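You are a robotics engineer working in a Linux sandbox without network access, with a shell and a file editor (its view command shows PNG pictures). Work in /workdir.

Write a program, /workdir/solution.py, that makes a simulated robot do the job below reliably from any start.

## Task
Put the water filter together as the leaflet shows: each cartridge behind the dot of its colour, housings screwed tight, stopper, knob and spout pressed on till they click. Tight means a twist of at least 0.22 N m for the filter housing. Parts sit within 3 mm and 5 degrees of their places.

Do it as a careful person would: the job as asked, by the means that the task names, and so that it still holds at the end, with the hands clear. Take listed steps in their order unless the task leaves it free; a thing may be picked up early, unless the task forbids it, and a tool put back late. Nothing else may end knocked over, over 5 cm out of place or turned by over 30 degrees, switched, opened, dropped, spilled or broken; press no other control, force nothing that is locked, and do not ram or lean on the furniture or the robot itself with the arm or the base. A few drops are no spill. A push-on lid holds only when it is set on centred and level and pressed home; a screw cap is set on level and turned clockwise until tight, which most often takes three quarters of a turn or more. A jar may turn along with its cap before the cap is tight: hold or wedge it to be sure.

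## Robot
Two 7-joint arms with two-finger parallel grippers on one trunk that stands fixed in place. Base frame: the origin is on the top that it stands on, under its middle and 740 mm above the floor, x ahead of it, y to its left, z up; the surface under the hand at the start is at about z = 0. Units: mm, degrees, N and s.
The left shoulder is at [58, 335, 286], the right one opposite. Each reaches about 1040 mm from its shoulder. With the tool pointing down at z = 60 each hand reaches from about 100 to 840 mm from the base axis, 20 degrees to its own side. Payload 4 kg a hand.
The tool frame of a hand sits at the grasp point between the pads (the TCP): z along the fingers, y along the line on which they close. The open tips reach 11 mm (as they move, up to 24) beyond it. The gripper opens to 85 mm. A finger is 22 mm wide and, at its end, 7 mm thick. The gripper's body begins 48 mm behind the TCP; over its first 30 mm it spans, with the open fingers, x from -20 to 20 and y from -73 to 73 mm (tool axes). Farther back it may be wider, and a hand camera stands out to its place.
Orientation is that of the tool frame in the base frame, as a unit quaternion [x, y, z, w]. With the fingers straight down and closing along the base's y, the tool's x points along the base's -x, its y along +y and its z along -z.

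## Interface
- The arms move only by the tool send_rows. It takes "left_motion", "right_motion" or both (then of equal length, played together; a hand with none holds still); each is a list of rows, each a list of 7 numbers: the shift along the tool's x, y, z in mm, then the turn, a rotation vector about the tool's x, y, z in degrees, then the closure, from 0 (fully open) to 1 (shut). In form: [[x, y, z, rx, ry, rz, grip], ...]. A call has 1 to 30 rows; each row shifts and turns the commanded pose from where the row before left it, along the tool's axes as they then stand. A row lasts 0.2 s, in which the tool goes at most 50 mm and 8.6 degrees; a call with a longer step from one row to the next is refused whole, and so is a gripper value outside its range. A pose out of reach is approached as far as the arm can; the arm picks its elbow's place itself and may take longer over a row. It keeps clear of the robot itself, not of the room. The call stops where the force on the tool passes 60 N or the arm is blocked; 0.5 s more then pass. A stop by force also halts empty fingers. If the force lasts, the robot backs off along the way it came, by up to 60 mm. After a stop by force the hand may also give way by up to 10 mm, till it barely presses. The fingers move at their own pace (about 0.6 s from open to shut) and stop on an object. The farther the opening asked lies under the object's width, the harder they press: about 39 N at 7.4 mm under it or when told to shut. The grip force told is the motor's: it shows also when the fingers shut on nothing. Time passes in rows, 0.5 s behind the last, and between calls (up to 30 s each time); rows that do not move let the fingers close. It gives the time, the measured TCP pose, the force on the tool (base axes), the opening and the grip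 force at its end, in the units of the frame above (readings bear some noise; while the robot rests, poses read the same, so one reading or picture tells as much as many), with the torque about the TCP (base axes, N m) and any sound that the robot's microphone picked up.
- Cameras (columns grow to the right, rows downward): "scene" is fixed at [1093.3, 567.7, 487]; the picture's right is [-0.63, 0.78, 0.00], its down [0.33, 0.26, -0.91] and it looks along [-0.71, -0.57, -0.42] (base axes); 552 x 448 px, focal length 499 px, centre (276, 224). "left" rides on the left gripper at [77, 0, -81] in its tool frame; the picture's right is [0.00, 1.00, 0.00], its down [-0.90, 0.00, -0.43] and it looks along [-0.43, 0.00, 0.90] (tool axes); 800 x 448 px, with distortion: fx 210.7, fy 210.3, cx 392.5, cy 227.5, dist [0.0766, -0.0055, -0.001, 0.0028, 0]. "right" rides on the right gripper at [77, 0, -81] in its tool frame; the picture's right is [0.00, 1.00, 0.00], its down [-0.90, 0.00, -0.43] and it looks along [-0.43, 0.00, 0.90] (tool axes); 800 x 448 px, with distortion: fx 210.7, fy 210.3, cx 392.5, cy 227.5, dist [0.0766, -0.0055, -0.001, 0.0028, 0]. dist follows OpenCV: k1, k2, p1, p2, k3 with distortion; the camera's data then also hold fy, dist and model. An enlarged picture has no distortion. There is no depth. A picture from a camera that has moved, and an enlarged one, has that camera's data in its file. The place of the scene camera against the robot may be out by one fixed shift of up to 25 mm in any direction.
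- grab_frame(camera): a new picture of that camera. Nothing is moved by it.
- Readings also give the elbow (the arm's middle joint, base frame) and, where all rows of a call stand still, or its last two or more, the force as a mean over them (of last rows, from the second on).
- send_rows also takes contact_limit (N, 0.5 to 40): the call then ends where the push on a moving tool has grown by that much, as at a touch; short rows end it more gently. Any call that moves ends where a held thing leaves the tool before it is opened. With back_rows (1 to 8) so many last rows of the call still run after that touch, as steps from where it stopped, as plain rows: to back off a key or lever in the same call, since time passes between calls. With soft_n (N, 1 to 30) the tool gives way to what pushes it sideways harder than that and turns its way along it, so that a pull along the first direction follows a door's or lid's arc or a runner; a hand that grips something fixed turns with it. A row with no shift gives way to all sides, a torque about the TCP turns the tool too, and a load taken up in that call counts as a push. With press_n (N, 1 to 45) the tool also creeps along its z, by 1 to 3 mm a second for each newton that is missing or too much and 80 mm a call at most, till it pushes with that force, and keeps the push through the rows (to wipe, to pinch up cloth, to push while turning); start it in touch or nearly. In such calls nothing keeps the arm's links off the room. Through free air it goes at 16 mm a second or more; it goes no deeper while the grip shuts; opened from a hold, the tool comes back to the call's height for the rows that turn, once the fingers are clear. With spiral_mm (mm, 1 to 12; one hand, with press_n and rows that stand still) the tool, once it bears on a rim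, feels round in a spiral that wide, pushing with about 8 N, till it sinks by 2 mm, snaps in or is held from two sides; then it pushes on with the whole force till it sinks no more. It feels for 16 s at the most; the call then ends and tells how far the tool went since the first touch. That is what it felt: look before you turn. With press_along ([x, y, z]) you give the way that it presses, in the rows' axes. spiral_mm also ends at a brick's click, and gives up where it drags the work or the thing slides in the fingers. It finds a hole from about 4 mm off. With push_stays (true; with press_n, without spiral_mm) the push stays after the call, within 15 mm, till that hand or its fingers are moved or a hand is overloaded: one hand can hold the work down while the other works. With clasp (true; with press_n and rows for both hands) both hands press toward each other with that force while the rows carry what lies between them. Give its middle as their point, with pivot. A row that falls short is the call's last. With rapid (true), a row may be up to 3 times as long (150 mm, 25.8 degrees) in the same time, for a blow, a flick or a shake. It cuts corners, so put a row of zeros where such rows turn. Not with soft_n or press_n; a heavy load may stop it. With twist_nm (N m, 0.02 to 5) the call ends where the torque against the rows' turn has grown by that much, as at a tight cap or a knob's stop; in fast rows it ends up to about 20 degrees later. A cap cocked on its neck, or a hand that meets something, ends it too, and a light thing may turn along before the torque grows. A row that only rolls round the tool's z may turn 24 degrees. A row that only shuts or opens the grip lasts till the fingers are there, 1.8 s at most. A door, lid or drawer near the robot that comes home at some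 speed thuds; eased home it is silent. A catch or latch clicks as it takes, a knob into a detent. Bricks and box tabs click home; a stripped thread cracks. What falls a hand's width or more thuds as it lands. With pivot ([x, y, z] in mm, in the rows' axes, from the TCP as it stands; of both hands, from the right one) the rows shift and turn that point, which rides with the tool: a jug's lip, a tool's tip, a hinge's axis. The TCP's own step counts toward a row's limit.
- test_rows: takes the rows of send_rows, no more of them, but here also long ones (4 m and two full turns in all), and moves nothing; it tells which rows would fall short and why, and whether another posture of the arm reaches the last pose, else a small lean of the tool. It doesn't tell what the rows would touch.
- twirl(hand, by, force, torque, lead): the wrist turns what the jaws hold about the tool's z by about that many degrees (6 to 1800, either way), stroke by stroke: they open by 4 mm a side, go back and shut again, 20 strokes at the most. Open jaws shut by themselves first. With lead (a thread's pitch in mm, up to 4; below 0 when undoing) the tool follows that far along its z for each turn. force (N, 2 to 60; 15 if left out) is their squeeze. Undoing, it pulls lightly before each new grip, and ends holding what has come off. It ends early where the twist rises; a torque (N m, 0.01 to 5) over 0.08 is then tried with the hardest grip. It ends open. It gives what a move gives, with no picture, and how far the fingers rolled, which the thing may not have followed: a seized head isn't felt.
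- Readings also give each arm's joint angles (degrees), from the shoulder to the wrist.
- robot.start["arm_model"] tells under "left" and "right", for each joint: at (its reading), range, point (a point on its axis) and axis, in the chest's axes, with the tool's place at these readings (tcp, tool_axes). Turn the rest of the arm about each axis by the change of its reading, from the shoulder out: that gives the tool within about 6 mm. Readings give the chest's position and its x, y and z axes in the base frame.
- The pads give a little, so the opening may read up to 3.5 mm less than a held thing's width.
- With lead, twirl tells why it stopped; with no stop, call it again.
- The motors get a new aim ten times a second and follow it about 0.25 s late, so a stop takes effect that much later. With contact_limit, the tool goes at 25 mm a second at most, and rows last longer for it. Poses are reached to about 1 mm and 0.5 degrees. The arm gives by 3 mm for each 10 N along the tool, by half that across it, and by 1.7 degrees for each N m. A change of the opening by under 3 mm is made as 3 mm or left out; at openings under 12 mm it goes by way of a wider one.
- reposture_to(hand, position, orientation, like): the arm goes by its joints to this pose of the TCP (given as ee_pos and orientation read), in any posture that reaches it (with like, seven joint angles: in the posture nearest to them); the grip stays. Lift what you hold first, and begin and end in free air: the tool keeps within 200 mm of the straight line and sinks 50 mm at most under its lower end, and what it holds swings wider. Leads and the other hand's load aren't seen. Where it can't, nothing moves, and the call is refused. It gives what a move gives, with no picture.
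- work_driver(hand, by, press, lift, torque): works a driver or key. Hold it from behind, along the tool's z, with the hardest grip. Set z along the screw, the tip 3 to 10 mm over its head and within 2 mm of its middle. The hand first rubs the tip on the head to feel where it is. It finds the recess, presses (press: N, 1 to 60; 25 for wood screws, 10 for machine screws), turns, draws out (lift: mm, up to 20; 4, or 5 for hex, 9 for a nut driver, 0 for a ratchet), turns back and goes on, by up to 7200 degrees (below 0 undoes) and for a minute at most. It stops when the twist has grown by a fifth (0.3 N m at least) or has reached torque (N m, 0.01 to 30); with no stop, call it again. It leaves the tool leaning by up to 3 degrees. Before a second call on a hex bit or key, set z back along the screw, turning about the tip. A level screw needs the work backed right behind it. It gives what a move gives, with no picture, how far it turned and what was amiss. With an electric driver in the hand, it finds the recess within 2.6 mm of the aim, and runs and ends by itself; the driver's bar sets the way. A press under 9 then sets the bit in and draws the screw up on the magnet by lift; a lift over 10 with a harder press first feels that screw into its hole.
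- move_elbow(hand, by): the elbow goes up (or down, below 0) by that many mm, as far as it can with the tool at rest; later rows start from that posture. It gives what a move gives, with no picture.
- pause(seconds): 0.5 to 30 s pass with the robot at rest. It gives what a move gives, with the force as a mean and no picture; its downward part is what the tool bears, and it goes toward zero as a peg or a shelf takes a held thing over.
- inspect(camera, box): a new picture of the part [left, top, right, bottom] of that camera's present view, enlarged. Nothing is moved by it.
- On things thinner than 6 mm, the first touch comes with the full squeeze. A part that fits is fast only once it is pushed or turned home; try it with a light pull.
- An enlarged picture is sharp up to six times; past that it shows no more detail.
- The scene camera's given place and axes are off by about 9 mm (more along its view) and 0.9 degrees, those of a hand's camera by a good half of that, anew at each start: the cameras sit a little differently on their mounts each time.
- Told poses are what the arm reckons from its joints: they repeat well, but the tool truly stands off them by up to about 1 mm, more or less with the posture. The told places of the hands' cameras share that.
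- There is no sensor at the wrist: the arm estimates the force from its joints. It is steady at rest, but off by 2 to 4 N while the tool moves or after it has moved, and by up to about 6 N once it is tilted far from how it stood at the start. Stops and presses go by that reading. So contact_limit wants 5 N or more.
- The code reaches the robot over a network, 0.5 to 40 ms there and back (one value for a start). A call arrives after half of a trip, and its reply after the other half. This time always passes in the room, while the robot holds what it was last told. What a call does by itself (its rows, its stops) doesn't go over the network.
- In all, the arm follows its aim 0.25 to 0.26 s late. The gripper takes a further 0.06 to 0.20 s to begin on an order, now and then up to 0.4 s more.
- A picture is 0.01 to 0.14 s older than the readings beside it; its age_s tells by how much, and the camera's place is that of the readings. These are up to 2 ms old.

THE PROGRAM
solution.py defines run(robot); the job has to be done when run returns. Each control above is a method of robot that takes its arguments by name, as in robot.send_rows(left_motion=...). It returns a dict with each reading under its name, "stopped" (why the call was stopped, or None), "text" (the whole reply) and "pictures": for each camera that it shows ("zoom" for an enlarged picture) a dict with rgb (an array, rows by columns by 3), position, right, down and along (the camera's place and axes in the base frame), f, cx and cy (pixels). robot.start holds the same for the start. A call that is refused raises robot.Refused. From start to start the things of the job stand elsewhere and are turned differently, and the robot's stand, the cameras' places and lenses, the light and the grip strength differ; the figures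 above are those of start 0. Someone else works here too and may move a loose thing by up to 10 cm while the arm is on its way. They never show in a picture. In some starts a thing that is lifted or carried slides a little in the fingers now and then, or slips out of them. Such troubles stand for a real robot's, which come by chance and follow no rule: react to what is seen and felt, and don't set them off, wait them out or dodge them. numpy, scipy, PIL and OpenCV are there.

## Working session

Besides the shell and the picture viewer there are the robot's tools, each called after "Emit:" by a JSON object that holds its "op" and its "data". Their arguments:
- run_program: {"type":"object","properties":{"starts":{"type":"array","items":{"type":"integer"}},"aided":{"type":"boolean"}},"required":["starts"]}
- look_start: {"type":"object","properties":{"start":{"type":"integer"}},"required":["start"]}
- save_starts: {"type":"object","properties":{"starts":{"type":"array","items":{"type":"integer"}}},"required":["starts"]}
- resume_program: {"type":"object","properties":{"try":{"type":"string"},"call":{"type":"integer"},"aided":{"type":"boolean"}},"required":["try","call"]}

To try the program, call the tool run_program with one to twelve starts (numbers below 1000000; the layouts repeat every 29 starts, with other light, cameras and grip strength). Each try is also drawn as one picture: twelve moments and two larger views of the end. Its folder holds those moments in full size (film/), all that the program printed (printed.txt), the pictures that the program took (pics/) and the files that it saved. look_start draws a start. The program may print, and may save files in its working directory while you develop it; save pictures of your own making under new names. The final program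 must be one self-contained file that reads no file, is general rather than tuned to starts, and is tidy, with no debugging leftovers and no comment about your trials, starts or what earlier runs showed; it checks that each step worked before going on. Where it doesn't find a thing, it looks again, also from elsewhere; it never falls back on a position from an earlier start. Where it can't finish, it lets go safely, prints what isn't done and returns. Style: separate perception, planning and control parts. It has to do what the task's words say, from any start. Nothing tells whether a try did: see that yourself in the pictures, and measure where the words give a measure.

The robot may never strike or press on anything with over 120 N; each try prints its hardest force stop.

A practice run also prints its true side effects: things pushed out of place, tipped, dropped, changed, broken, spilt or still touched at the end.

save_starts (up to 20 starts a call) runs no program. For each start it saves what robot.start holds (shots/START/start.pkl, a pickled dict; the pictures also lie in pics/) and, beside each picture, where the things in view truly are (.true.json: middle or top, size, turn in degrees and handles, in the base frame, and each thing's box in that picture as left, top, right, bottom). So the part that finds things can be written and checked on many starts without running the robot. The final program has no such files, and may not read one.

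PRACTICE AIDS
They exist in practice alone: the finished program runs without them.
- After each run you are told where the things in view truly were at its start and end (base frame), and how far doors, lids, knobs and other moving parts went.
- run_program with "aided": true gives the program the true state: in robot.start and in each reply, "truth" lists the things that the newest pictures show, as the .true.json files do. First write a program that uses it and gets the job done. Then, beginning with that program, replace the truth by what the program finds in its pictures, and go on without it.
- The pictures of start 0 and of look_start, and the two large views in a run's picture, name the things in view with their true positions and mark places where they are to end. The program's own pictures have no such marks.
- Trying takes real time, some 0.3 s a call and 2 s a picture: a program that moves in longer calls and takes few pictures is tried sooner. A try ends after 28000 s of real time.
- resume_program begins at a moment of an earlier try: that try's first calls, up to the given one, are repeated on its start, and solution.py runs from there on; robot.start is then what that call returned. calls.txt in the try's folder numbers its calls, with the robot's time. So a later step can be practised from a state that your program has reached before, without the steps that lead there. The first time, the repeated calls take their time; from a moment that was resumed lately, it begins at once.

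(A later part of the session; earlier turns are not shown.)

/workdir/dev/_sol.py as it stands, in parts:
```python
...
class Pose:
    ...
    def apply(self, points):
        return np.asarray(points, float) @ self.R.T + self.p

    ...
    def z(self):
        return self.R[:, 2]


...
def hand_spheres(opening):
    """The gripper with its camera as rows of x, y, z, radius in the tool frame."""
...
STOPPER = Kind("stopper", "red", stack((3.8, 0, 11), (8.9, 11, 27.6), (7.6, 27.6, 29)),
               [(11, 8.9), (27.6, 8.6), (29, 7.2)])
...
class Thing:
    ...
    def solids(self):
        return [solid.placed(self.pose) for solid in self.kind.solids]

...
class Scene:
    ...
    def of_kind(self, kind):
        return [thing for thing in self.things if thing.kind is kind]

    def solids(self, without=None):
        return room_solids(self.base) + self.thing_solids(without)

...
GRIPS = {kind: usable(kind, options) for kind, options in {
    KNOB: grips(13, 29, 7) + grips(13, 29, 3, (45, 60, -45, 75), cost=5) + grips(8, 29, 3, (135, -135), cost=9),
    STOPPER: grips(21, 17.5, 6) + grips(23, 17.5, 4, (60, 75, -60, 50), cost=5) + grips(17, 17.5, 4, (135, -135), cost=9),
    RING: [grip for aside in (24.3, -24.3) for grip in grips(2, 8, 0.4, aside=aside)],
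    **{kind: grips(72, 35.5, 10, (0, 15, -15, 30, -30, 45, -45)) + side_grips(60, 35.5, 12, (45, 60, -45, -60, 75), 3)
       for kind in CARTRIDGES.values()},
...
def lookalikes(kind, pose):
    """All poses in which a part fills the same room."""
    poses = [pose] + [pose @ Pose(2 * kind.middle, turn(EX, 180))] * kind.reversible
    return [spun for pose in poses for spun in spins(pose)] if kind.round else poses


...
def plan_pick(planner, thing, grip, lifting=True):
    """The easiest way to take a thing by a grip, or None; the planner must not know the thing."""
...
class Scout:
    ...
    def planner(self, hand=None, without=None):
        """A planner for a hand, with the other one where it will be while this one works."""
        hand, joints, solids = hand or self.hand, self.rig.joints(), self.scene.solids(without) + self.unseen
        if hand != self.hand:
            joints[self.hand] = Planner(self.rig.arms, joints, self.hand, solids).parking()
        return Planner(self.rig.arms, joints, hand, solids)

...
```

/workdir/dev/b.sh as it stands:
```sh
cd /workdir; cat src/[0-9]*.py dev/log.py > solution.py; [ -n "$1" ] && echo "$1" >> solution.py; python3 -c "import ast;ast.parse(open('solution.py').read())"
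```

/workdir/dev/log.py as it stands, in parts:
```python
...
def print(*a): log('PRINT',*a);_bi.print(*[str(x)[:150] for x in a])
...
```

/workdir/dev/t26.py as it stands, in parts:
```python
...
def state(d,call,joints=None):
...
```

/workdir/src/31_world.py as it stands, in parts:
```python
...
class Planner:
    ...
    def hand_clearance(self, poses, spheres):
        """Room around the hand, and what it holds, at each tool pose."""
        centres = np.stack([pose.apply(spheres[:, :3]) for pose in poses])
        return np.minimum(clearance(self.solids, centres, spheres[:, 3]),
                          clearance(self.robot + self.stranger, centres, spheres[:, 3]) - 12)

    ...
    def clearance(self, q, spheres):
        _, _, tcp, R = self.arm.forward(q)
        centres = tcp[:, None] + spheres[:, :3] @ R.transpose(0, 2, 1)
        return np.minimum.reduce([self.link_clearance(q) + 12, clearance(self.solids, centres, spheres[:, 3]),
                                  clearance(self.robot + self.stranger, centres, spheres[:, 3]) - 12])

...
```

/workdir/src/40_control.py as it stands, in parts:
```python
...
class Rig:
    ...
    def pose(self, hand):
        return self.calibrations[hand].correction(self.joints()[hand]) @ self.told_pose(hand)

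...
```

```bash
cd /workdir && cat src/23_scene.py; grep -n "DROP" runs/040_start145/log.txt
```

```text
# ======================================================================
# Perception: the things on the table
# ======================================================================

# Areas are given by their low and high corner in the base's frame.
TABLE_AREA = np.array([[-600, -360], [600, 240]])
LEAFLET_AREA = np.array([[-100, 40], [200, 260]])
BASE_AREA = np.array([[-179, -59], [179, 59]])

SURE, LIKELY, POSSIBLE = 0.5, 0.33, 0.15    # how well a thing matches in wide pictures
GOOD, PRESENT = 0.48, 0.28                  # and in close ones


@dataclass(eq=False)
class Thing:
    """One thing of the kit; its pose is None while it is not known."""
    kind: Kind
    pose: Pose = None
    quality: float = 0.0
    mounted: bool = False
    examined: bool = False      # whether close pictures have ruled out other ways it might lie

    @property
    def solids(self):
        return [solid.placed(self.pose) for solid in self.kind.solids]

    @property
    def middle(self):
        return self.pose.apply(self.kind.middle)

    def overlaps(self, solids):
        """Whether the thing's core lies in one of the solids."""
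        core = filling(self.kind) if self.kind is RING else np.vstack([filling(self.kind), self.kind.middle])
        return (clearance(solids, self.pose.apply(core)[:, None], 0.0) < -1).mean() > 0.2


def resting(kind, R, level=0.0):
    """Pose of a thing turned by R that rests on a level, its middle over the origin."""
    return Pose([*-(R @ kind.middle)[:2], level - (kind.hull @ R[2]).min()], R)


def standing(kind, level=0.0):
    yaws = {LEAFLET: range(-18, 19, 3), BLOCK: range(0, 180, 6), BOARD: range(0, 180, 4), SPOUT: range(0, 360, 15)}
    return [resting(kind, turn(EZ, yaw), level) for yaw in yaws.get(kind, [0])]


def fallen(kind, level=0.0):
    """The ways in which a thing may lie."""
    if kind is RING:
        return []
    if kind is SPOUT:
        return [resting(kind, turn(EZ, yaw) @ turn(EY, 90 + slope) @ turn(EZ, side * roll), level)
                for yaw in range(0, 360, 12) for slope, roll in ((6, 90), (8, 116), (-6, 90)) for side in (1, -1)]
    slope = {HOUSING: 1.2, STOPPER: 0.0}.get(kind, 0.0)
    rests = [resting(kind, turn(EZ, yaw) @ turn(EY, 90 + slope), level)
             for yaw in range(0, 180 if kind.reversible else 360, 15)]
    return rests + [resting(kind, turn(EX, 180), level)] * (not kind.reversible)


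def leaning(kind, level):
    """The ways in which a thing may lean on another."""
    tilts = (20, 35, 50, 70) if kind is RING else (30, 55, 72) + (108, 125, 150) * (not kind.reversible)
    return [resting(kind, turn(EZ, yaw) @ turn(EY, tilt) @ turn(EZ, roll), level)
            for yaw in range(0, 360, 15) for tilt in tilts for roll in ((0,) if kind.round else (90, -90))]


def leans(pose):
    return 0.2 < abs(pose.z[2]) <= 0.998


def freedom(kind, pose, sideways):
    """Spread and axes for `fit` of a thing that rests on something, known to `sideways` mm."""
    if abs(pose.z[2]) > 0.998 or kind is LEAFLET:
        return [sideways, sideways, 0.7, 0.3, 0.3, 0 if kind.round else 1.5 * sideways], np.eye(3)
    level, spin = unit(np.cross(EZ, pose.z)), 0 if kind.round else 3
    spread = [1, 1, 1, 2.5, spin, 2.5] if leans(pose) else [1, 1, 0.6, 1, spin, 1.5]
    return sideways * np.array(spread), np.c_[level, pose.z, np.cross(level, pose.z)]


def meet(area, other):
    return bool((other[0] < area[1]).all() and (area[0] < other[1]).all())


def best_views(views, point):
    """The few views that show a point largest and most from above."""
    return sorted(views, key=lambda view: view.pixel_size(point) / unit(view.pose.p - point)[2] ** 2
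                  + 99 * (not view.sees(point[None])[0]))[:4]


def rate(kind, views, pose, solids):
    """The thing that fits wide views best near a pose."""
    views = best_views(views, pose.apply(kind.middle))
    pose, quality = fit(kind, views, pose, *freedom(kind, pose, 3.0), solids, coarse=4.0)
    return Thing(kind, pose, quality * colour_share(kind, views, pose))


def identify(rivals, views, solids):
    """The thing that fits close views best near any of some rival matches; it is taken to lean only if that shows."""
    kind, first = rivals[0].kind, rivals[0]
    poses = [rival.pose for rival in rivals[:4]]
    poses += [first.pose.turned(turn(EX, 4), first.middle)] * bool(abs(first.pose.z[2]) > 0.998)
    fits = [Thing(kind, *fit_closely(kind, views, pose, *freedom(kind, pose, 3.0), solids)) for pose in poses]
    scores = [0 if match.overlaps(solids) else match.quality - 0.04 * leans(pose) for match, pose in zip(fits, poses)]
    return replace(fits[np.argmax(scores)], quality=max(scores))


def distinct(things, solids):
    """The things, best first, without those that take up the room of a solid or of a better one."""
    kept = []
    for thing in sorted(things, key=lambda thing: -thing.quality):
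        if not thing.overlaps(solids + [solid for other in kept for solid in other.solids]):
            kept.append(thing)
    return kept


class Scene:
    """What is known of the table: the base's pose, the things about it and the pictures they were found in."""

    def __init__(self, base):
        self.base, self.things, self.views = base, [Thing(kind) for kind in KIT], []

    def of_kind(self, kind):
        return [thing for thing in self.things if thing.kind is kind]

    def solids(self, without=None):
        return room_solids(self.base) + self.thing_solids(without)

    def thing_solids(self, without=None):
        return [solid for thing in self.things if thing.pose and thing is not without for solid in thing.solids]

    def around(self, point, reach):
        return self.base.local(point)[:2] + np.array([[-reach], [reach]])

    def haunts(self, kind, area):
        """Where and how a kind of thing may rest in an area, likeliest first, as (area, rests)."""
        if kind not in LEVELS:
            yield LEAFLET_AREA if kind is LEAFLET else area, standing(kind)
            return
        holder, level = HOLDERS.get(kind, (None, 0.0))
        for thing in self.of_kind(holder):
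            if thing.pose and meet(area, self.around(thing.middle, 119)):
                yield self.around(thing.middle, 119), standing(kind, level)
        yield area, standing(kind)
        yield area, fallen(kind)
        if meet(area, BASE_AREA):
            yield BASE_AREA, standing(kind, LEVELS[kind][1]) + standing(kind, DECK) + fallen(kind, DECK)
        for thing in self.of_kind(BOARD) + self.of_kind(BLOCK):
            if thing.pose and meet(area, self.around(thing.middle, 119)):
                top = thing.kind.hull[:, 2].max()
                yield self.around(thing.middle, 119), standing(kind, top) + fallen(kind, top)

    def matches(self, kind, views, area, rests, count):
        """The best few matches of a kind of thing in an area, where no known thing is."""
        solids, known = self.solids(), [thing.middle for thing in self.of_kind(kind) if thing.pose]
        found = [Thing(kind, pose) for _, pose in (search(kind, views, self.base, area, rests, 40) if rests else [])]
        found = [match for match in found if not match.overlaps(solids)
                 and all(np.linalg.norm((match.middle - middle) * [1, 1, 0.5]) > 18 for middle in known)]
        return [rate(kind, views, match.pose, solids) for match in found[:count]]

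    def find(self, kind, views, area, least=LIKELY):
        """Searches an area for the missing things of a kind; tells whether all are found."""
        missing, solids, found = [thing for thing in self.of_kind(kind) if not thing.pose], self.solids(), []
        for haunt in self.haunts(kind, area):
            if sum(match.quality > SURE for match in found) >= len(missing):
                break
            found = distinct(found + self.matches(kind, views, *haunt, 3 + 2 * len(missing)), solids)
        for thing, match in zip(missing, found):
            if match.quality > least:
                thing.pose, thing.quality = match.pose, match.quality
        return all(thing.pose for thing in missing)

    def guesses(self, kind, views, area):
        """The places in an area where a lost part may be, likeliest first, each as a list of rival matches."""
        haunts, solids, places = [*self.haunts(kind, area), (area, leaning(kind, 3))], self.solids(), []
        haunts += [(BASE_AREA, leaning(kind, DECK))] * meet(area, BASE_AREA)
        found = [match for haunt in haunts for match in self.matches(kind, views, *haunt, 4)]
        for match in sorted(found, key=lambda match: -match.quality):
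            if match.quality > POSSIBLE and not match.overlaps(solids):
                rivals = next((place for place in places if np.linalg.norm(place[0].middle - match.middle) < 45), None)
                if rivals:
                    rivals.append(match)
                else:
                    places.append([match])
        return places

    def survey(self, views):
        """Searches the table for whatever is missing; the spout, which is slow to match, first by its block."""
        self.views = views
        for kind in dict.fromkeys(KIT):
            block = self.of_kind(BLOCK)[0]
            if not (kind is SPOUT and block.pose and self.find(kind, views, self.around(block.middle, 119))):
                self.find(kind, views, TABLE_AREA)
        for view in views:
            view.maps.clear()

    def in_sight(self, view, thing):
        """Whether a view would show most of a thing, large enough to tell it."""
        points = thing.pose.apply(outline(thing.kind, thing.pose, view.pose.p, 60)[0])
        shown = view.sees(points) & unhidden(points, view.pose.p, self.thing_solids(thing))
        return shown.mean() > 0.75 and view.pixel_size(thing.middle) < 1.9

    def review(self, views, without=None):
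        """Follows loose things that the views show to have moved; tells whether any has."""
        moved = False
        for thing in self.things:
            if thing is without or thing.mounted or not thing.pose or thing.kind is LEAFLET:
                continue
            showing = [view for view in views if self.in_sight(view, thing)]
            if showing and rate(thing.kind, showing, thing.pose, self.solids(thing)).quality < 0.4 * LIKELY:
                before, thing.pose = thing.pose, None
                self.find(thing.kind, views, self.around(before.p, 119), SURE)
                thing.pose = thing.pose or before
                moved |= thing.pose.gap(before)[0] > 5
        return moved

    def is_bare(self, point, radius):
        """Whether the survey saw the table about a point, and the blue hose does not run there."""
        patch = point + np.vstack([circle(radius * share, 24) for share in (0.3, 0.65, 1.0)])
        blue = [sample(view.colour("blue"), view.project(patch)).mean() for view in self.views if view.sees(patch).all()]
        return bool(blue) and min(blue) < 0.03
279:DROP ring [536.8   1.8 103.7] [-0. -0. -1.]
569:DROP housing [281.6  86.1 161. ] [ 0.  0. -1.]
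```

```bash
cd /workdir && n=$(grep -n "DROP housing" runs/040_start145/log.txt | cut -d: -f1); tail -n +$((n-12)) runs/040_start145/log.txt | grep -v "^    #.*\(repo\|send\)" | cut -c1-260 | head -90
```

```text
   fit066 housing v1 q0.68 d[-0.3 -0.1 -0.1] r[ 0.1 -0.  -0. ] err[-1.1 -0.4 -0.6] tilt 0/0
   fit067 housing v2 q0.71 d[ 0.2  0.1 -0. ] r[ 0. -0. -0.] err[-0.9 -0.3 -0.7] tilt 0/0
 > lift
 < lift True cpu 0
DROP housing [281.6  86.1 161. ] [ 0.  0. -1.]
PRINT housing behind the black dot: the housing slipped out of the fingers
> put_away
 > back_off
STATE 399
> advance housing behind the orange dot
 > seek housing
   find housing [(0.78, [141.0, 79.0, 28.0], 91), (0.63, [208.0, -22.0, 28.0], 92)] cpu 1
   guesses housing [[(0.22, [195.0, 65.0, 62.0], 180)]] cpu 4
   truth [([208.0, -23.0, 28.0], 91), ([615.0, -50.0, 96.0], 0), ([142.0, 79.0, 28.0], 91)]
   fit068 housing v2 q0.09 d[ 0.4 -2.7  0.1] r[ 0.  0. -0.] err[ 53.6 -17.1  33.9] tilt 180/91
   fit069 housing v2 q0.13 d[ 3.2 -1.6 -0.3] r[-0.2 -0.  -7.2] err[ 49.3 -13.8  35.5] tilt 172/91
   IDENT housing q0.09 [195.6  61.9  61.9] err[ 53.6 -17.1  33.9] tilt 180/91
  > look_everywhere
   guesses housing [[(0.35, [182.0, -47.0, 65.0], 149)]] cpu 24
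   truth [([208.0, -23.0, 28.0], 91), ([615.0, -50.0, 96.0], 0), ([142.0, 79.0, 28.0], 91)]
   fit070 housing v2 q0.08 d[ 1.7 -0.5 -0.3] r[ 5.6 -0.  -3.7] err[-23.8 -23.4  37. ] tilt 154/91
   IDENT housing q0.04 [184.2 -46.4  65. ] err[-23.8 -23.4  37. ] tilt 154/91
   guesses housing [] cpu 4
   truth [([208.0, -23.0, 28.0], 91), ([615.0, -50.0, 96.0], 0), ([142.0, 79.0, 28.0], 91)]
  > look_everywhere
   guesses housing [] cpu 22
   truth [([208.0, -23.0, 28.0], 91), ([615.0, -50.0, 96.0], 0), ([142.0, 79.0, 28.0], 91)]
   guesses housing [[(0.29, [166.0, -24.0, 51.0], 70)], [(0.25, [146.0, -74.0, 27.0], 92)], [(0.24, [190.0, 22.0, 42.0], 107)]] cpu 4
   truth [([208.0, -23.0, 28.0], 91), ([615.0, -50.0, 96.0], 0), ([142.0, 79.0, 28.0], 91)]
   fit071 housing v2 q0.05 d[-0.8 -1.  -0.2] r[-0.7  0.   2.6] err[-43.   -1.8  22.6] tilt 69/91
   IDENT housing q0.01 [165.  -24.8  50.6] err[-43.   -1.8  22.6] tilt 69/91
   fit072 housing v2 q0.07 d[ 2.2 -0.5  0.1] r[ 0.   0.  -0.2] err[-63.3 -48.8  -0.9] tilt 92/91
   IDENT housing q0.07 [144.7 -71.8  27.1] err[-63.3 -48.8  -0.9] tilt 92/91
   fit073 housing v2 q0.06 d[-0.7  1.8 -2. ] r[11.3 -0.  -5.1] err[-19.5  44.   14.1] tilt 119/91
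   IDENT housing q0.02 [188.5  21.   42.1] err[-19.5  44.   14.1] tilt 119/91
  > look_everywhere
   guesses housing [[(0.27, [591.0, -76.0, 97.0], 32)], [(0.24, [40.0, 106.0, 28.0], 91), (0.16, [47.0, 119.0, 28.0], 92)]] cpu 25
   truth [([208.0, -23.0, 28.0], 91), ([615.0, -50.0, 96.0], 0), ([142.0, 79.0, 28.0], 91)]
   fit074 housing v2 q0.17 d[0.3 0.1 0.1] r[-0.1  0.  -1.8] err[-23.7 -25.9   0.7] tilt 32/0
   IDENT housing q0.13 [591.3 -75.9  96.7] err[-23.7 -25.9   0.7] tilt 32/0
   fit075 housing v2 q0.26 d[ 0.   1.3 -0.5] r[-0.4 -0.  -1. ] err[-103.5   27.2    0.1] tilt 91/91
   fit076 housing v2 q0.08 d[1.  0.3 0.5] r[-0.2 -0.  -1.7] err[-95.7  39.3  -0.8] tilt 92/91
   IDENT housing q0.26 [ 38.5 106.2  28.1] err[-103.5   27.2    0.1] tilt 91/91
PRINT Stopped: a housing is nowhere to be seen
> put_away
 > back_off
PRINT Not done: housing behind the black dot, housing behind the orange dot, spout.
END cpu 195
```

```bash
cd /workdir && for s in 149 152; do echo == $s; n=$(grep -n "DROP stopper" runs/040_start$s/log.txt | cut -d: -f1); tail -n +$((n)) runs/040_start$s/log.txt | grep -v "^    #.*\(repo\|send\)" | grep -v "> plan\|back_off\|put_away\|truth" | cut -c1-200 | head -48; done
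```

```text
== 149
DROP stopper [534.4  33.3  97.2] [ 0.  0. -1.]
PRINT stopper: the stopper slipped out of the fingers
STATE 108
> advance stopper
 > seek stopper
   guesses stopper [[(0.69, [537.0, 71.0, 14.0], 180), (0.61, [535.0, 71.0, 17.0], 158), (0.44, [533.0, 73.0, 15.0], 0)], [(0.43, [568.0, 10.0, 34.0], 32), (0.24, [561.0, 16.0, 47.0], 31), (0.18, [576
   fit010 stopper v2 q0.60 d[0.1 0.9 0.2] r[ 0.  0. -0.] err[ 0.8  0.6 -0.4] tilt 180/180
   fit011 stopper v2 q0.64 d[1.5 2.  2.2] r[23.8 -0.  -0.3] err[ 0.7  0.7 -0.2] tilt 178/180
   fit012 stopper v2 q0.30 d[0.7 2.1 0.2] r[ 0. -0.  0.] err[-2.   4.  -0.2] tilt 0/180
   fit013 stopper v2 q0.61 d[ 0.1 -0.2 -1.1] r[ 3.  -0.  -1.2] err[ 0.7  0.7 -0.3] tilt 178/180
   IDENT stopper q0.60 [536.8  71.6  14.6] err[ 0.8  0.6 -0.4] tilt 180/180
 < seek  cpu 8
 > audit
< advance  cpu 8
STATE 120
> advance stopper
 < plan none cpu 1
 < plan left cost 19 gripcost 10 z[-0.87, 0.0, -0.5] open 33.5 in[33.8 -9.1 60.6] lift[ 0.  0. 40.] q[12. 55.  0. 67.  1. 87.  3.] to [570.2   8.4  20.1] cpu 1
 < plan none cpu 1
 < plan right cost 22 gripcost 10 z[-0.87, 0.0, -0.5] open 33.5 in[-30.3  17.5  60.6] lift[ 0.  0. 40.] q[83. 70. 16. 34. 14. 85. 72.] to [570.2   8.4  20.1] cpu 1
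 < plan none cpu 1
 < plan left cost 16 gripcost 11 z[0.87, 0.0, -0.5] open 33.5 in[-0.  35.  60.6] lift[ 0.  0. 40.] q[  2.  40.   0. 103. -45.  45. 122.] to [570.2   8.4  20.1] cpu 1
 < plan none cpu 1
 < plan right cost 14 gripcost 10 z[-0.87, 0.0, -0.5] open 33.5 in[-58.   15.5 103.9] lift[ 0.  0. 40.] q[80. 47. 29. 82. 11. 47. 97.] to [570.2   8.4  20.1] cpu 1
 < plan none cpu 1
 < plan none cpu 0
 < plan right cost 21 gripcost 11 z[0.87, 0.0, -0.5] open 33.5 in[-20.  -34.6  69.3] lift[ 0.  0. 40.] q[ 91.  45.  43. 105. -80.  26.  66.] to [570.2   8.4  20.1] cpu 0
 < plan none cpu 1
 < plan right cost 17 gripcost 10 z[-0.87, 0.0, -0.5] open 33.5 in[ 24.7 -24.7  60.6] lift[ 0.  0. 40.] q[ 26.  64.   0.  47. -29.  81. -63.] to [570.2   8.4  20.1] cpu 1
 < plan none cpu 1
 < plan left cost 17 gripcost 10 z[-0.87, 0.0, -0.5] open 33.5 in[-35.    0.   60.6] lift[ 0.  0. 40.] q[ -2.  55. -19.  73.  39.  29. 145.] to [570.2   8.4  20.1] cpu 1
 < plan none cpu 1
 < plan right cost 16 gripcost 10 z[-0.87, 0.0, -0.5] open 33.5 in[-108.3  -62.5  216.5] lift[ 0.  0. 40.] q[ 82.  28. -30.  94.  49.  64.  78.] to [570.2   8.4  20.1] cpu 0
 < plan none cpu 1
 < plan right cost 15 gripcost 10 z[-0.87, 0.0, -0.5] open 33.5 in[-30.3  17.5  60.6] lift[ 0.  0. 40.] q[76. 57. 30. 69.  6. 57. 88.] to [570.2   8.4  20.1] cpu 1
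 < plan none cpu 1
 < plan left cost 18 gripcost 10 z[-0.87, 0.0, -0.5] open 33.5 in[33.8  9.1 60.6] lift[ 0.  0. 40.] q[  2.  54.   0.  71.  -9.  84. -14.] to [570.2   8.4  20.1] cpu 1
 < plan none cpu 1
 < plan left cost 20 gripcost 11 z[0.87, 0.0, -0.5] open 33.5 in[-24.7  24.7  60.6] lift[ 0.  0. 40.] q[ -6.  60.  -0.  55. -31.  49.  69.] to [570.2   8.4  20.1] cpu 0
 < plan none cpu 1
 < plan right cost 18 gripcost 10 z[-0.87, 0.0, -0.5] open 33.5 in[ -9.1 -33.8  60.6] lift[ 0.  0. 40.] q[ 45.  45. -45. 113.  96.  28.  96.] to [570.2   8.4  20.1] cpu 1
 < plan none cpu 1
 < plan none cpu 0
 < plan right cost 16 gripcost 10 z[-0.87, 0.0, -0.5] open 33.5 in[ -9.1 -33.8  60.6] lift[ 0.  0. 40.] q[ 30.  41.  -0. 101. -54.  26. -89.] to [570.2   8.4  20.1] cpu 1
 < plan none cpu 1
 < plan right cost 17 gripcost 10 z[-0.87, 0.0, -0.5] open 33.5 in[ -9.1 -33.8  60.6] lift[ 0.  0. 40.] q[  60.   46.   20.   91.  -62.   31. -103.] to [570.2   8.4  20.1] cpu 1
 < plan none cpu 1
 < plan right cost 17 gripcost 11 z[0.87, 0.0, -0.5] open 33.5 in[ 17.5 -30.3  60.6] lift[ 0.  0. 40.] q[ 57.  42.  -0.  98. -49.  36. 103.] to [570.2   8.4  20.1] cpu 1
== 152
DROP stopper [557.   29.9  98. ] [-0.  0. -1.]
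PRINT stopper: the stopper slipped out of the fingers
STATE 93
> advance knob
 > seek knob
   guesses knob [[(0.76, [464.0, 77.0, 11.0], 0), (0.72, [463.0, 77.0, 10.0], 180), (0.63, [461.0, 77.0, 17.0], 28), (0.45, [452.0, 77.0, 33.0], 0)], [(0.68, [324.0, 6.0, 47.0], 85), (0.67, [325.0, -1
   fit007 knob v2 q0.78 d[-0.3 -0.4  0.3] r[ 0. -0. -0.] err[ 0.6 -0.5 -0.1] tilt 0/0
   fit008 knob v2 q0.69 d[ 0.4 -0.1 -2.3] r[ 0. -0.  0.] err[ 0.6 -0.5 -2.8] tilt 180/0
   fit009 knob v2 q0.79 d[ 1.8 -4.3  4.7] r[-27.7   0.    0.5] err[ 0.6 -0.5  0.1] tilt 1/0
   fit010 knob v2 q0.23 d[11.7 11.7  0.1] r[-0. -0.  0.] err[ 0.6 11.3 21.7] tilt 0/0
   fit011 knob v2 q0.79 d[-0.3  0.4  0.3] r[-3.5 -0.   0.4] err[ 0.6 -0.5 -0. ] tilt 1/0
   IDENT knob q0.78 [463.6  76.5  10.9] err[ 0.6 -0.5 -0.1] tilt 0/0
 < seek  cpu 15
 > audit
< advance  cpu 15
STATE 105
> advance stopper
 > seek stopper
   guesses stopper [[(0.56, [559.0, 73.0, 8.0], 90), (0.51, [559.0, 75.0, 20.0], 149), (0.38, [560.0, 68.0, 15.0], 0)], [(0.43, [569.0, 8.0, 33.0], 30), (0.37, [565.0, 11.0, 41.0], 150), (0.19, [572.0
   fit012 stopper v2 q0.54 d[ 0.4 -0.4 -0.7] r[-0.9 -0.   4. ] err[ 0.8  0.4 -0.3] tilt 89/91
   fit013 stopper v2 q0.47 d[0.9 3.2 0.1] r[ 1.7  0.  11.3] err[-1.   4.3  8. ] tilt 149/91
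   fit014 stopper v2 q0.21 d[-3.4  3.8  0.2] r[-0. -0.  0.] err[-1.1  0.2  6. ] tilt 0/91
   IDENT stopper q0.54 [558.8  72.4   8.7] err[ 0.8  0.4 -0.3] tilt 89/91
 < seek  cpu 9
 > audit
< advance  cpu 9
STATE 117
> advance knob
 < plan right cost 10 gripcost 6 z[0.0, 0.0, -1.0] open 38 in[-0. -0. 70.] lift[ 0.  0. 40.] q[45. 46. -0. 75.  0. 58. 90.] to [366.    0.1  31.1] cpu 1
 > take knob
   fit015 knob v1 q0.65 d[ 0.3  0.3 -0.6] r[0. 0. 0.] err[ 0.9 -0.2 -0.7] tilt 0/0
   fit016 knob v1 q0.68 d[-0.6  0.6  1.8] r[-0.1  0.  -0. ] err[0.3 0.4 1.1] tilt 0/0
   fit017 knob v2 q0.65 d[ 0.2 -0.1 -0.2] r[-0.  0.  0.] err[0.5 0.3 0.8] tilt 0/0
 > lift
 < lift True cpu 0
 > carry
 > lower
   fit018 knob v1 q0.67 d[-0.   0.4 -0.5] r[ 0. -0. -0.] err[ 0.5 -0.   1. ] tilt 0/1
   fit019 knob v1 q0.68 d[-0.   0.5 -0.4] r[ 0. -0.  0.] err[0.5 0.  1.1] tilt 0/1
 > let_go
 > press_from_above knob knob
  > press_home
  < press_home True cpu 0
 < press_from_above True cpu 0
 > sits_home knob knob
   fit020 knob v1 q0.68 d[ 0.   0.2 -0.1] r[-0.2 -0.2 -0. ] err[ 1.  -0.7 -0.5] tilt 0/0
 < sits_home True cpu 0
STATE 152
```

```bash
cd /workdir && cat dev/t26.py; ls runs/040_start149/ runs/040_start149/film | head -80 | tr '\n' ' '; cat dev/showfit.py
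```

```text
import sys;sys.path.insert(0,'dev')
from dbg import *
import re,ast
def state(d,call,joints=None):
    d='runs/'+d;W=pickle.load(open(d+'/world.pkl','rb'))
    S=[pickle.load(open(f,'rb')) for f in glob.glob(d+'/state*.pkl')];st=next(x['start'] for x in S if x['start'])
    A=Assembler(type('R',(),dict(start=st))());A.scene=sc=Scene(Pose(*W['base']));sc.views=[loadv(f) for f in glob.glob(d+'/wide*.pkl')]
    s=pickle.load(open(f'{d}/state{call}.pkl','rb'));A.hand=s['hand'];A.rig.closure=s['closure']
    for t,(p,m) in zip(sc.things,s['things']): t.pose,t.mounted=p and Pose(*p),m
    A.steps=leaflet_steps(sc.base,[n.split()[0] for n,_,_ in s['seats'][5:8]]);A.last_seen={sc.things[i]:p for i,p in s['last'].items()}
    for x,(n,p,a) in zip(sum(A.steps,[]),s['seats']): x.part,x.attempts=p and sc.things[p],max(a-1,0)
    A.rig.state=dict(A.rig.state)
    for h in HANDS: A.rig.state[h+'_joint angles']=[0,-25,0,50,0,105,100]
    for l in open(d+'/log.txt'):
        m=re.match(r'\s+#(\d+) \S+ repo (\w).*(\[[-\d, ]+\])',l)
        if m and int(m[1])<=call: A.rig.state[{'l':'left','r':'right'}[m[2]]+'_joint angles']=eval(m[3])
    return A
if __name__=='__main__':
    A=state('029_start103',445);S=A.scene;t=S.of_kind(SPOUT)[0];seat=A.steps[-1][0]
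    print(t.pose.p,t.pose.R.round(2),seat.loose.p,seat.loose.R.round(2),[(x.kind.name,x.pose.p.round()) for x in S.things])
    for h in HANDS:
        P=A.planner(h,t)
        for g in GRIPS[SPOUT]:
            if g.width<15 or g.opening<36: continue
            pk=plan_pick(P,t,g)
            if not pk: continue
            r=[plan_placement(P,S.thing_solids(t),SPOUT,g,T,pk.posture) for T in ([seat.loose],spins(seat.loose))]
            tool=seat.loose@g.pose
            print(h,g.pose.z.round(2),'pick %.0f'%pk.cost,[x and round(x.cost) for x in r],'room',P.hand_clearance([tool],hand_spheres(30)).round(1),clearance(S.thing_solids(t),seat.loose.apply(SPOUT.skin),0.0).round(1),
                  bool(P.route(pk.posture,hand_spheres(g.opening))),[x and bool(P.route(x.posture,laden(SPOUT,g.pose.inv(),g.width),pk.lifted(P.arm))) for x in r])
runs/040_start149/: calls.txt film film.png fit001.pkl fit002.pkl fit003.pkl fit004.pkl fit005.pkl fit006.pkl fit007.pkl fit008.pkl fit009.pkl fit010.pkl fit011.pkl fit012.pkl fit013.pkl fit014.pkl fit015.pkl fit016.pkl fit017.pkl fit018.pkl fit019.pkl fit020.pkl fit021.pkl fit022.pkl fit023.pkl fit024.pkl fit025.pkl fit026.pkl fit027.pkl fit028.pkl fit029.pkl fit030.pkl fit031.pkl fit032.pkl fit033.pkl fit034.pkl fit035.pkl fit036.pkl fit037.pkl ident013.pkl ident017.pkl ident021.pkl ident025.pkl ident029.pkl ident033.pkl ident037.pkl log.txt pics printed.txt seek1_0.pkl seek1_1.pkl seek2_0.pkl seek2_1.pkl seek3_0.pkl seek3_1.pkl seek4_0.pkl seek4_1.pkl seek5_0.pkl seek5_1.pkl seek6_0.pkl seek6_1.pkl seek7_0.pkl seek7_1.pkl solution.py state108.pkl state120.pkl state127.pkl state139.pkl state140.pkl state152.pkl state153.pkl state165.pkl state166.pkl state178.pkl state179.pkl state191.pkl state192.pkl state57.pkl import sys;sys.path.insert(0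,'dev')
from lib import *
K={k.name:k for k in KIT}
ims=[]
for a in sys.argv[1:]:
    r,n=a.split(':');v=loadv(f'runs/{r}/fit{int(n):03d}');k=K[v.d['kind']]
    im=draw(v,k,Pose(*v.d['prior']),col=(0,0,255));draw(v,k,Pose(*v.d['result']),im)
    im[v.free<.5]=im[v.free<.5]*.6+np.array([40,0,40])
    s=420/max(im.shape[:2]);ims.append(cv2.copyMakeBorder(x:=cv2.resize(im,None,fx=s,fy=s,interpolation=cv2.INTER_AREA),0,420-x.shape[0],0,4,0))
rows=[np.hstack(ims[i:i+4]) for i in range(0,len(ims),4)];w=max(r.shape[1] for r in rows)
cv2.imwrite('dev/o/m.png',np.vstack([np.pad(r,((0,0),(0,w-r.shape[1]),(0,0))) for r in rows]))
```

```bash
cd /workdir && for s in 149 152; do echo == $s; grep "^STATE\|IDENT stopper\|PRINT\|> nudge\|> regrip" runs/040_start$s/log.txt | cut -c1-120 | tr '\n' '|' | sed 's/  */ /g; s/stopper//g' | cut -c1-2500; echo; done; grep -n "> nudge" -A9 runs/040_start149/log.txt | head -14 | cut -c1-150;  grep -n "> nudge" -A9 runs/040_start152/log.txt | grep "#" | grep send | head -14 | cut -c1-150; ls runs/040_start152/film
```

```text
== 149
PRINT {'': [(1, 0.77)], 'ring': [(2, 0.43)], 'housing': [(3, 0.57)]}|STATE 57|STATE 90|PRINT : the  slipped out of the fingers|STATE 108| IDENT  q0.60 [536.8 71.6 14.6] err[ 0.8 0.6 -0.4] tilt 180/180|STATE 120| > nudge |PRINT : the  had to be pushed|STATE 127| IDENT  q0.73 [542. 73.5 14.4] err[ 0. 0.5 -0.6] tilt 180/180|STATE 139| > nudge |PRINT : the  can be neither gripped nor pushed|STATE 140| IDENT  q0.65 [542. 73.6 14.8] err[-0. 0.6 -0.2] tilt 180/180|STATE 152| > nudge |PRINT : the  can be neither gripped nor pushed|STATE 153| IDENT  q0.69 [541.8 73.5 14.5] err[-0.2 0.5 -0.5] tilt 178/180|STATE 165| > nudge |PRINT : the  can be neither gripped nor pushed|STATE 166| IDENT  q0.72 [541.8 73.4 15.1] err[-0.2 0.4 0.1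] tilt 178/180|STATE 178| > nudge |PRINT : the  can be neither gripped nor pushed|STATE 179| IDENT  q0.72 [541.9 73.5 15. ] err[-0.1 0.5 -0. ] tilt 178/180|STATE 191| > nudge |PRINT : the  can be neither gripped nor pushed|STATE 192| IDENT  q0.72 [541.7 73.5 15.1] err[-0.3 0.5 0.1] tilt 178/180|PRINT Stopped: gave up on the |PRINT Not done: , ring behind the white dot, ring behind the black dot, ring behind the orange dot, white cartrid|

== 152
PRINT {'spout': [(1, 0.03)], '': [(1, 0.87)], 'knob': [(1, 0.15)]}|STATE 57|PRINT knob: the knob slipped out of the fingers|STATE 75|PRINT : the  slipped out of the fingers|STATE 93|STATE 105| IDENT  q0.54 [558.8 72.4 8.7] err[ 0.8 0.4 -0.3] tilt 89/91|STATE 117|STATE 152| > nudge |PRINT : the  had to be pushed|STATE 159| IDENT  q0.37 [525.7 73.3 16.9] err[-1.3 3.3 7.9] tilt 147/91| IDENT  q0.24 [691.6 118.5 12.4] err[164.6 48.5 3.4] tilt 54/91| IDENT  q0.41 [572.6 4. 39.5] err[ 45.6 -66. 30.5] tilt 157/91| IDENT  q0.37 [528.2 75.3 14.7] err[1.2 5.3 5.7] tilt 180/91| IDENT  q0.18 [689.6 118.2 16.3] err[162.6 48.2 7.3] tilt 125/91| IDENT  q0.22 [570.4 7.2 42.5] err[ 43.4 -62.8 33.5] tilt 180/91|STATE 216| > nudge |PRINT : the  had to be pushed|STATE 223| IDENT  q0.38 [527.9 75.3 15.2] err[0.9 5.3 6.2] tilt 157/91| IDENT  q0.18 [567.9 14.1 34.3] err[ 40.9 -55.9 25.3] tilt 0/91| IDENT  q0.36 [755.8 144.7 28.5] err[228.8 74.7 19.5] tilt 171/91| IDENT  q0.43 [526.1 74.3 17.9] err[-0.9 4.3 8.9] tilt 153/91| IDENT  q0.22 [570.7 7.9 42.9] err[ 43.7 -62.1 33.9] tilt 180/91| IDENT  q0.25 [761.5 143.4 14.1] err[234.5 73.4 5.1] tilt 114/91|STATE 284| > nudge |PRINT : the  can be neither gripped nor pushed|STATE 285| IDENT  q0.29 [524.1 74.6 14.6] err[-2.9 4.6 5.6] tilt 180/91| IDENT  q0.40 [693.1 123.3 16.4] err[166.1 53.3 7.4] tilt 127/91|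 IDENT  q0.14 [570. 11. 38.3] err[ 43. -59. 29.3] tilt 87/91| IDENT  q0.34 [528.5 74.8 15.1] err[1.5 4.8 6.1] tilt 174/91| IDENT  q0.33 [763.1 143.1 12.8] err[236.1 73.1 3.8] tilt 106/91| IDENT  q0.19 [689.8 117.6 14.2] err[162.8 47.6 5.2] tilt 128/91|STATE 342| > nudge |PRINT : the  had to be pushed|STATE 349| IDENT  q0.41 [571.9 11.9 39.1] err[ 44.9 -58.1 30.1] tilt 150/91| IDENT  q0.32 [525. 75.4 14.6] err[-2. 5.4 5.6] tilt 180/91| IDENT  q0.23 [614.2 89.6 18. ] err[87.2 19.6 9. ] tilt 146/91| IDENT  q0.46 [571.9 7.1 42.5] err[ 44.9 -62.9 33.5] tilt 170/91| IDENT  q0.44 [528.6 74. 17. ] err[1.6 4. 8. ] tilt 149/91| IDENT  q0.29 [759.7 143.3 14. ] err[232.7 73.3 5. ] tilt 121/91|STATE 406| > nudge |PRINT : the  had to be pushed|STATE 413| IDENT  q0.32 [526.3 74.3 17.4] err[-0.7 4.3 8.4] tilt 150/91| IDENT  q0.29 [571.4 5.4 44.3] err[ 44.4 -64.6 35.3] tilt 180/91| IDENT  q0.32 [617.4 91.7 17. ] err[90.4 21.7 8. ] tilt 145/91| IDENT  q0.29 [525.6 75.2 14.7] err[-1.4 5.2 5.7] tilt 180/91| IDENT  q0.38 [568.7 11.4 39.4] err[ 41.7 -58.6 30.4] tilt 151/91| IDENT  q0.00 [765.4 145.2 12. ] err[238.4 75.2 3. ] tilt 116/91|STATE 470| > nudg

240: > nudge stopper
241-    #121 261s send r [499.8, 101.3, 190.4] F[-1.9, 1.1, 0.2] w0.0     
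242-    #122 264s repo r [515.6, 63.0, 116.4] F[-2.8, 1.0, -1.5] w0.0    [32, 51, -19, 66, 16, 66, 152] 
243-    #123 268s send r [515.4, 62.5, 37.4] F[-1.9, 0.9, -0.6] w0.0 {'contact_limit': 8.0}    
244-    #124 270s send r [516.2, 63.3, 26.7] F[-1.8, 1.1, 0.2] w0.0 {'contact_limit': 8.0}    
245-    #125 271s send r [523.1, 65.2, 26.3] F[-1.6, 1.0, -1.0] w0.0 {'contact_limit': 8.0}    
246-    #126 272s send r [520.7, 64.5, 26.3] F[-1.8, 1.0, 0.6] w0.0     
247-PRINT stopper: the stopper had to be pushed
248-> put_away
249- > back_off
--
354: > nudge stopper
355-PRINT stopper: the stopper can be neither gripped nor pushed
356-> put_away
285-    #153 324s send r [364.5, -1.0, 134.0] F[-2.0, -1.9, 0.7] w0.0     
287-    #155 336s send r [581.4, 66.3, 47.9] F[-1.3, -0.1, 1.5] w0.0 {'contact_limit': 8.0}    
288-    #156 337s send r [581.1, 67.1, 34.1] F[-0.9, -0.6, 0.9] w0.0 {'contact_limit': 8.0}    
289-    #157 342s send r [547.5, 81.6, 34.5] F[-0.7, -0.1, 0.9] w0.0 {'contact_limit': 8.0}    
290-    #158 343s send r [550.8, 79.8, 34.9] F[-0.7, 0.1, 1.2] w0.0     
437-    #217 513s send r [524.8, 23.9, 219.9] F[0.1, -1.3, 1.4] w0.0     
439-    #219 529s send r [571.9, -19.8, 70.4] F[-2.5, -1.6, 1.2] w0.0 {'contact_limit': 8.0}    
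440-    #220 531s send r [572.4, -19.3, 59.4] F[-0.7, -1.0, 1.1] w0.0 {'contact_limit': 8.0}    
441-    #221 537s send r [571.6, 31.6, 59.5] F[-1.9, -2.3, 1.2] w0.0 {'contact_limit': 8.0}    
442-    #222 538s send r [571.8, 27.5, 59.3] F[-1.1, -1.1, 1.9] w0.0     
596-    #285 727s send l [727.5, 158.7, 263.4] F[1.8, -1.0, 0.8] w85.2 {'contact_limit': 20}    
601-    #287 732s send l [580.5, 121.1, 223.8] F[0.5, -1.4, 4.2] w85.2     
738-    #343 880s send l [676.9, 124.0, 197.2] F[1.3, 1.0, 0.9] w0.0     
740-    #345 891s send l [690.5, 141.1, 59.3] F[1.0, -1.7, 2.9] w0.0 {'contact_limit': 8.0}    
00_0s.png
01_57s.png
02_88s.png
03_158s.png
04_232s.png
05_298s.png
06_453s.png
07_572s.png
08_809s.png
09_1130s.png
10_1261s.png
11_1430s.png
```

```bash
cd /workdir && sh dev/b.sh && cat dev/dbg.py | head -20; cat > dev/t30.py <<'E'
import sys;sys.path.insert(0,'dev')
from t26 import *
for d,c in (('040_start149',120),('040_start152',152)):
    A=state(d,c);S=A.scene;t=S.of_kind(STOPPER)[0];seat=A.steps[0][1]
    print(t.pose.p.round(1),t.pose.z.round(2),'room',clearance(S.solids(t)[1:],t.pose.apply(STOPPER.skin),0.0))
    for g in GRIPS[STOPPER]:
        P=A.planner('left',t);src=lookalikes(STOPPER,t.pose);tools=[s@g.pose for s in src]
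        room=P.hand_clearance(tools,hand_spheres(g.opening));room2=P.hand_clearance(tools,hand_spheres(g.width))
        pk=plan_pick(P,t,g)
        print(g.pose.z.round(2),g.pose.p.round(1),g.opening,'room %.1f %.1f'%(room.max(),room2.max()),'down %.2f'%min(x.z[2] for x in tools),pk and round(pk.cost))
E
python dev/t30.py
```

```text
import sys;sys.path.insert(0,'/workdir/dev')
from mock import *
import collections
def why_pick(A,thing,hand,grips=None):
    P=A.planner(hand,thing)
    for grip in grips or GRIPS[thing.kind]:
        src=lookalikes(thing.kind,thing.pose);tools=[s@grip.pose for s in src];loaded=laden(thing.kind,grip.pose.inv(),grip.width);c=collections.Counter()
        for tool,f in zip(tools,fitting(P,tools,(grip.opening,grip.width))):
            if tool.z[2]>-.5: c['steep']+=1;continue
            if not f: c['fit']+=1;continue
            wi=P.way_out(tool,hand_spheres(grip.opening),[-tool.z],70)
            if not wi: c['in']+=1;continue
            wu=P.way_out(tool,loaded,[EZ,*unit(circle(0.4,6)+EZ)],40)
            if not wu: c['up']+=1;continue
            if not len(P.arm.postures(tool)): c['reach']+=1;continue
            c['OK' if P.posture([tool.shifted(wi[0]),tool,tool.shifted(wu[0])]) else 'posture']+=1
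        c.pop('steep',0)
        if c and grip.opening>grip.width+10: print(hand,'grip',grip.pose.p.round(),grip.pose.z.round(1),dict(c))
def top(A,name='dev/o/m.png',extra=()):
    im=np.full((560,640,3),255,np.uint8);f=lambda p:np.c_[(p[...,0]+150)*.5,(560-p[...,1])*.5].astype(np.int32)
[536.8  71.6  29.1] [-0.  0. -1.] room 33.570275737526615
[ 0.  0. -1.] [ 0.  0. 40.] 33.5 room -233.8 -233.8 down 1.00 None
[ 0.  0. -1.] [ 0.  0. 40.] 26.5 room -233.8 -233.8 down 1.00 None
[-0.77  0.   -0.64] [16.1  0.  36.5] 33.5 room -179.3 -179.3 down 0.64 None
[-0.87  0.   -0.5 ] [18.2  0.  33.5] 33.5 room -158.3 -158.3 down 0.50 None
[ 0.87  0.   -0.5 ] [-18.2   0.   33.5] 33.5 room -139.7 -139.7 down 0.50 None
[-0.97  0.   -0.26] [20.3  0.  28.4] 33.5 room -124.7 -124.7 down 0.26 None
[-0.77  0.   -0.64] [16.1  0.  36.5] 26.5 room -179.3 -179.3 down 0.64 None
[-0.87  0.   -0.5 ] [18.2  0.  33.5] 26.5 room -158.3 -158.3 down 0.50 None
[ 0.87  0.   -0.5 ] [-18.2   0.   33.5] 26.5 room -139.7 -139.7 down 0.50 None
[-0.97  0.   -0.26] [20.3  0.  28.4] 26.5 room -124.7 -124.7 down 0.26 None
[-0.71  0.    0.71] [14.8  0.   2.2] 33.5 room 3.7 2.9 down -0.71 28
[0.71 0.   0.71] [-14.8   0.    2.2] 33.5 room 3.7 2.9 down -0.71 27
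[ 0.  0. -1.] [ 0.  0. 40.] 23.0 room -233.8 -233.8 down 1.00 None
[-0.71  0.    0.71] [14.8  0.   2.2] 26.5 room 3.3 2.9 down -0.71 34
[0.71 0.   0.71] [-14.8   0.    2.2] 26.5 room 3.3 2.9 down -0.71 33
[-0.77  0.   -0.64] [16.1  0.  36.5] 23.0 room -179.3 -179.3 down 0.64 None
[-0.87  0.   -0.5 ] [18.2  0.  33.5] 23.0 room -158.3 -158.3 down 0.50 None
[ 0.87  0.   -0.5 ] [-18.2   0.   33.5] 23.0 room -139.7 -139.7 down 0.50 None
[-0.97  0.   -0.26] [20.3  0.  28.4] 23.0 room -124.7 -124.7 down 0.26 None
[-0.71  0.    0.71] [14.8  0.   2.2] 23.0 room 3.1 2.9 down -0.71 53
[0.71 0.   0.71] [-14.8   0.    2.2] 23.0 room 3.1 2.9 down -0.71 52
[560.5  58.    8.5] [-0.11  0.99  0.01] room 10.616596374634057
[ 0.  0. -1.] [ 0.  0. 40.] 33.5 room -36.8 -36.8 down -0.01 None
[ 0.  0. -1.] [ 0.  0. 40.] 26.5 room -36.8 -36.8 down -0.01 None
[-0.77  0.   -0.64] [16.1  0.  36.5] 33.5 room -4.1 0.2 down -0.77 None
[-0.87  0.   -0.5 ] [18.2  0.  33.5] 33.5 room -3.0 1.2 down -0.87 None
[ 0.87  0.   -0.5 ] [-18.2   0.   33.5] 33.5 room -3.0 1.2 down -0.87 None
[-0.97  0.   -0.26] [20.3  0.  28.4] 33.5 room -1.2 1.9 down -0.97 None
[-0.77  0.   -0.64] [16.1  0.  36.5] 26.5 room -2.5 0.2 down -0.77 None
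[-0.87  0.   -0.5 ] [18.2  0.  33.5] 26.5 room -2.3 1.2 down -0.87 None
[ 0.87  0.   -0.5 ] [-18.2   0.   33.5] 26.5 room -2.3 1.2 down -0.87 None
[-0.97  0.   -0.26] [20.3  0.  28.4] 26.5 room -0.8 1.9 down -0.97 None
[-0.71  0.    0.71] [14.8  0.   2.2] 33.5 room -2.2 -0.5 down -0.70 None
[0.71 0.   0.71] [-14.8   0.    2.2] 33.5 room -25.6 -25.6 down -0.70 None
[ 0.  0. -1.] [ 0.  0. 40.] 23.0 room -36.8 -36.8 down -0.01 None
[-0.71  0.    0.71] [14.8  0.   2.2] 26.5 room -0.2 -0.5 down -0.70 None
[0.71 0.   0.71] [-14.8   0.    2.2] 26.5 room -25.6 -25.6 down -0.70 None
[-0.77  0.   -0.64] [16.1  0.  36.5] 23.0 room -1.2 0.2 down -0.77 None
[-0.87  0.   -0.5 ] [18.2  0.  33.5] 23.0 room -0.6 1.2 down -0.87 None
[ 0.87  0.   -0.5 ] [-18.2   0.   33.5] 23.0 room -0.6 1.2 down -0.87 None
[-0.97  0.   -0.26] [20.3  0.  28.4] 23.0 room -0.6 1.9 down -0.97 None
[-0.71  0.    0.71] [14.8  0.   2.2] 23.0 room -0.3 -0.5 down -0.70 None
[0.71 0.   0.71] [-14.8   0.    2.2] 23.0 room -25.6 -25.6 down -0.70 None
```

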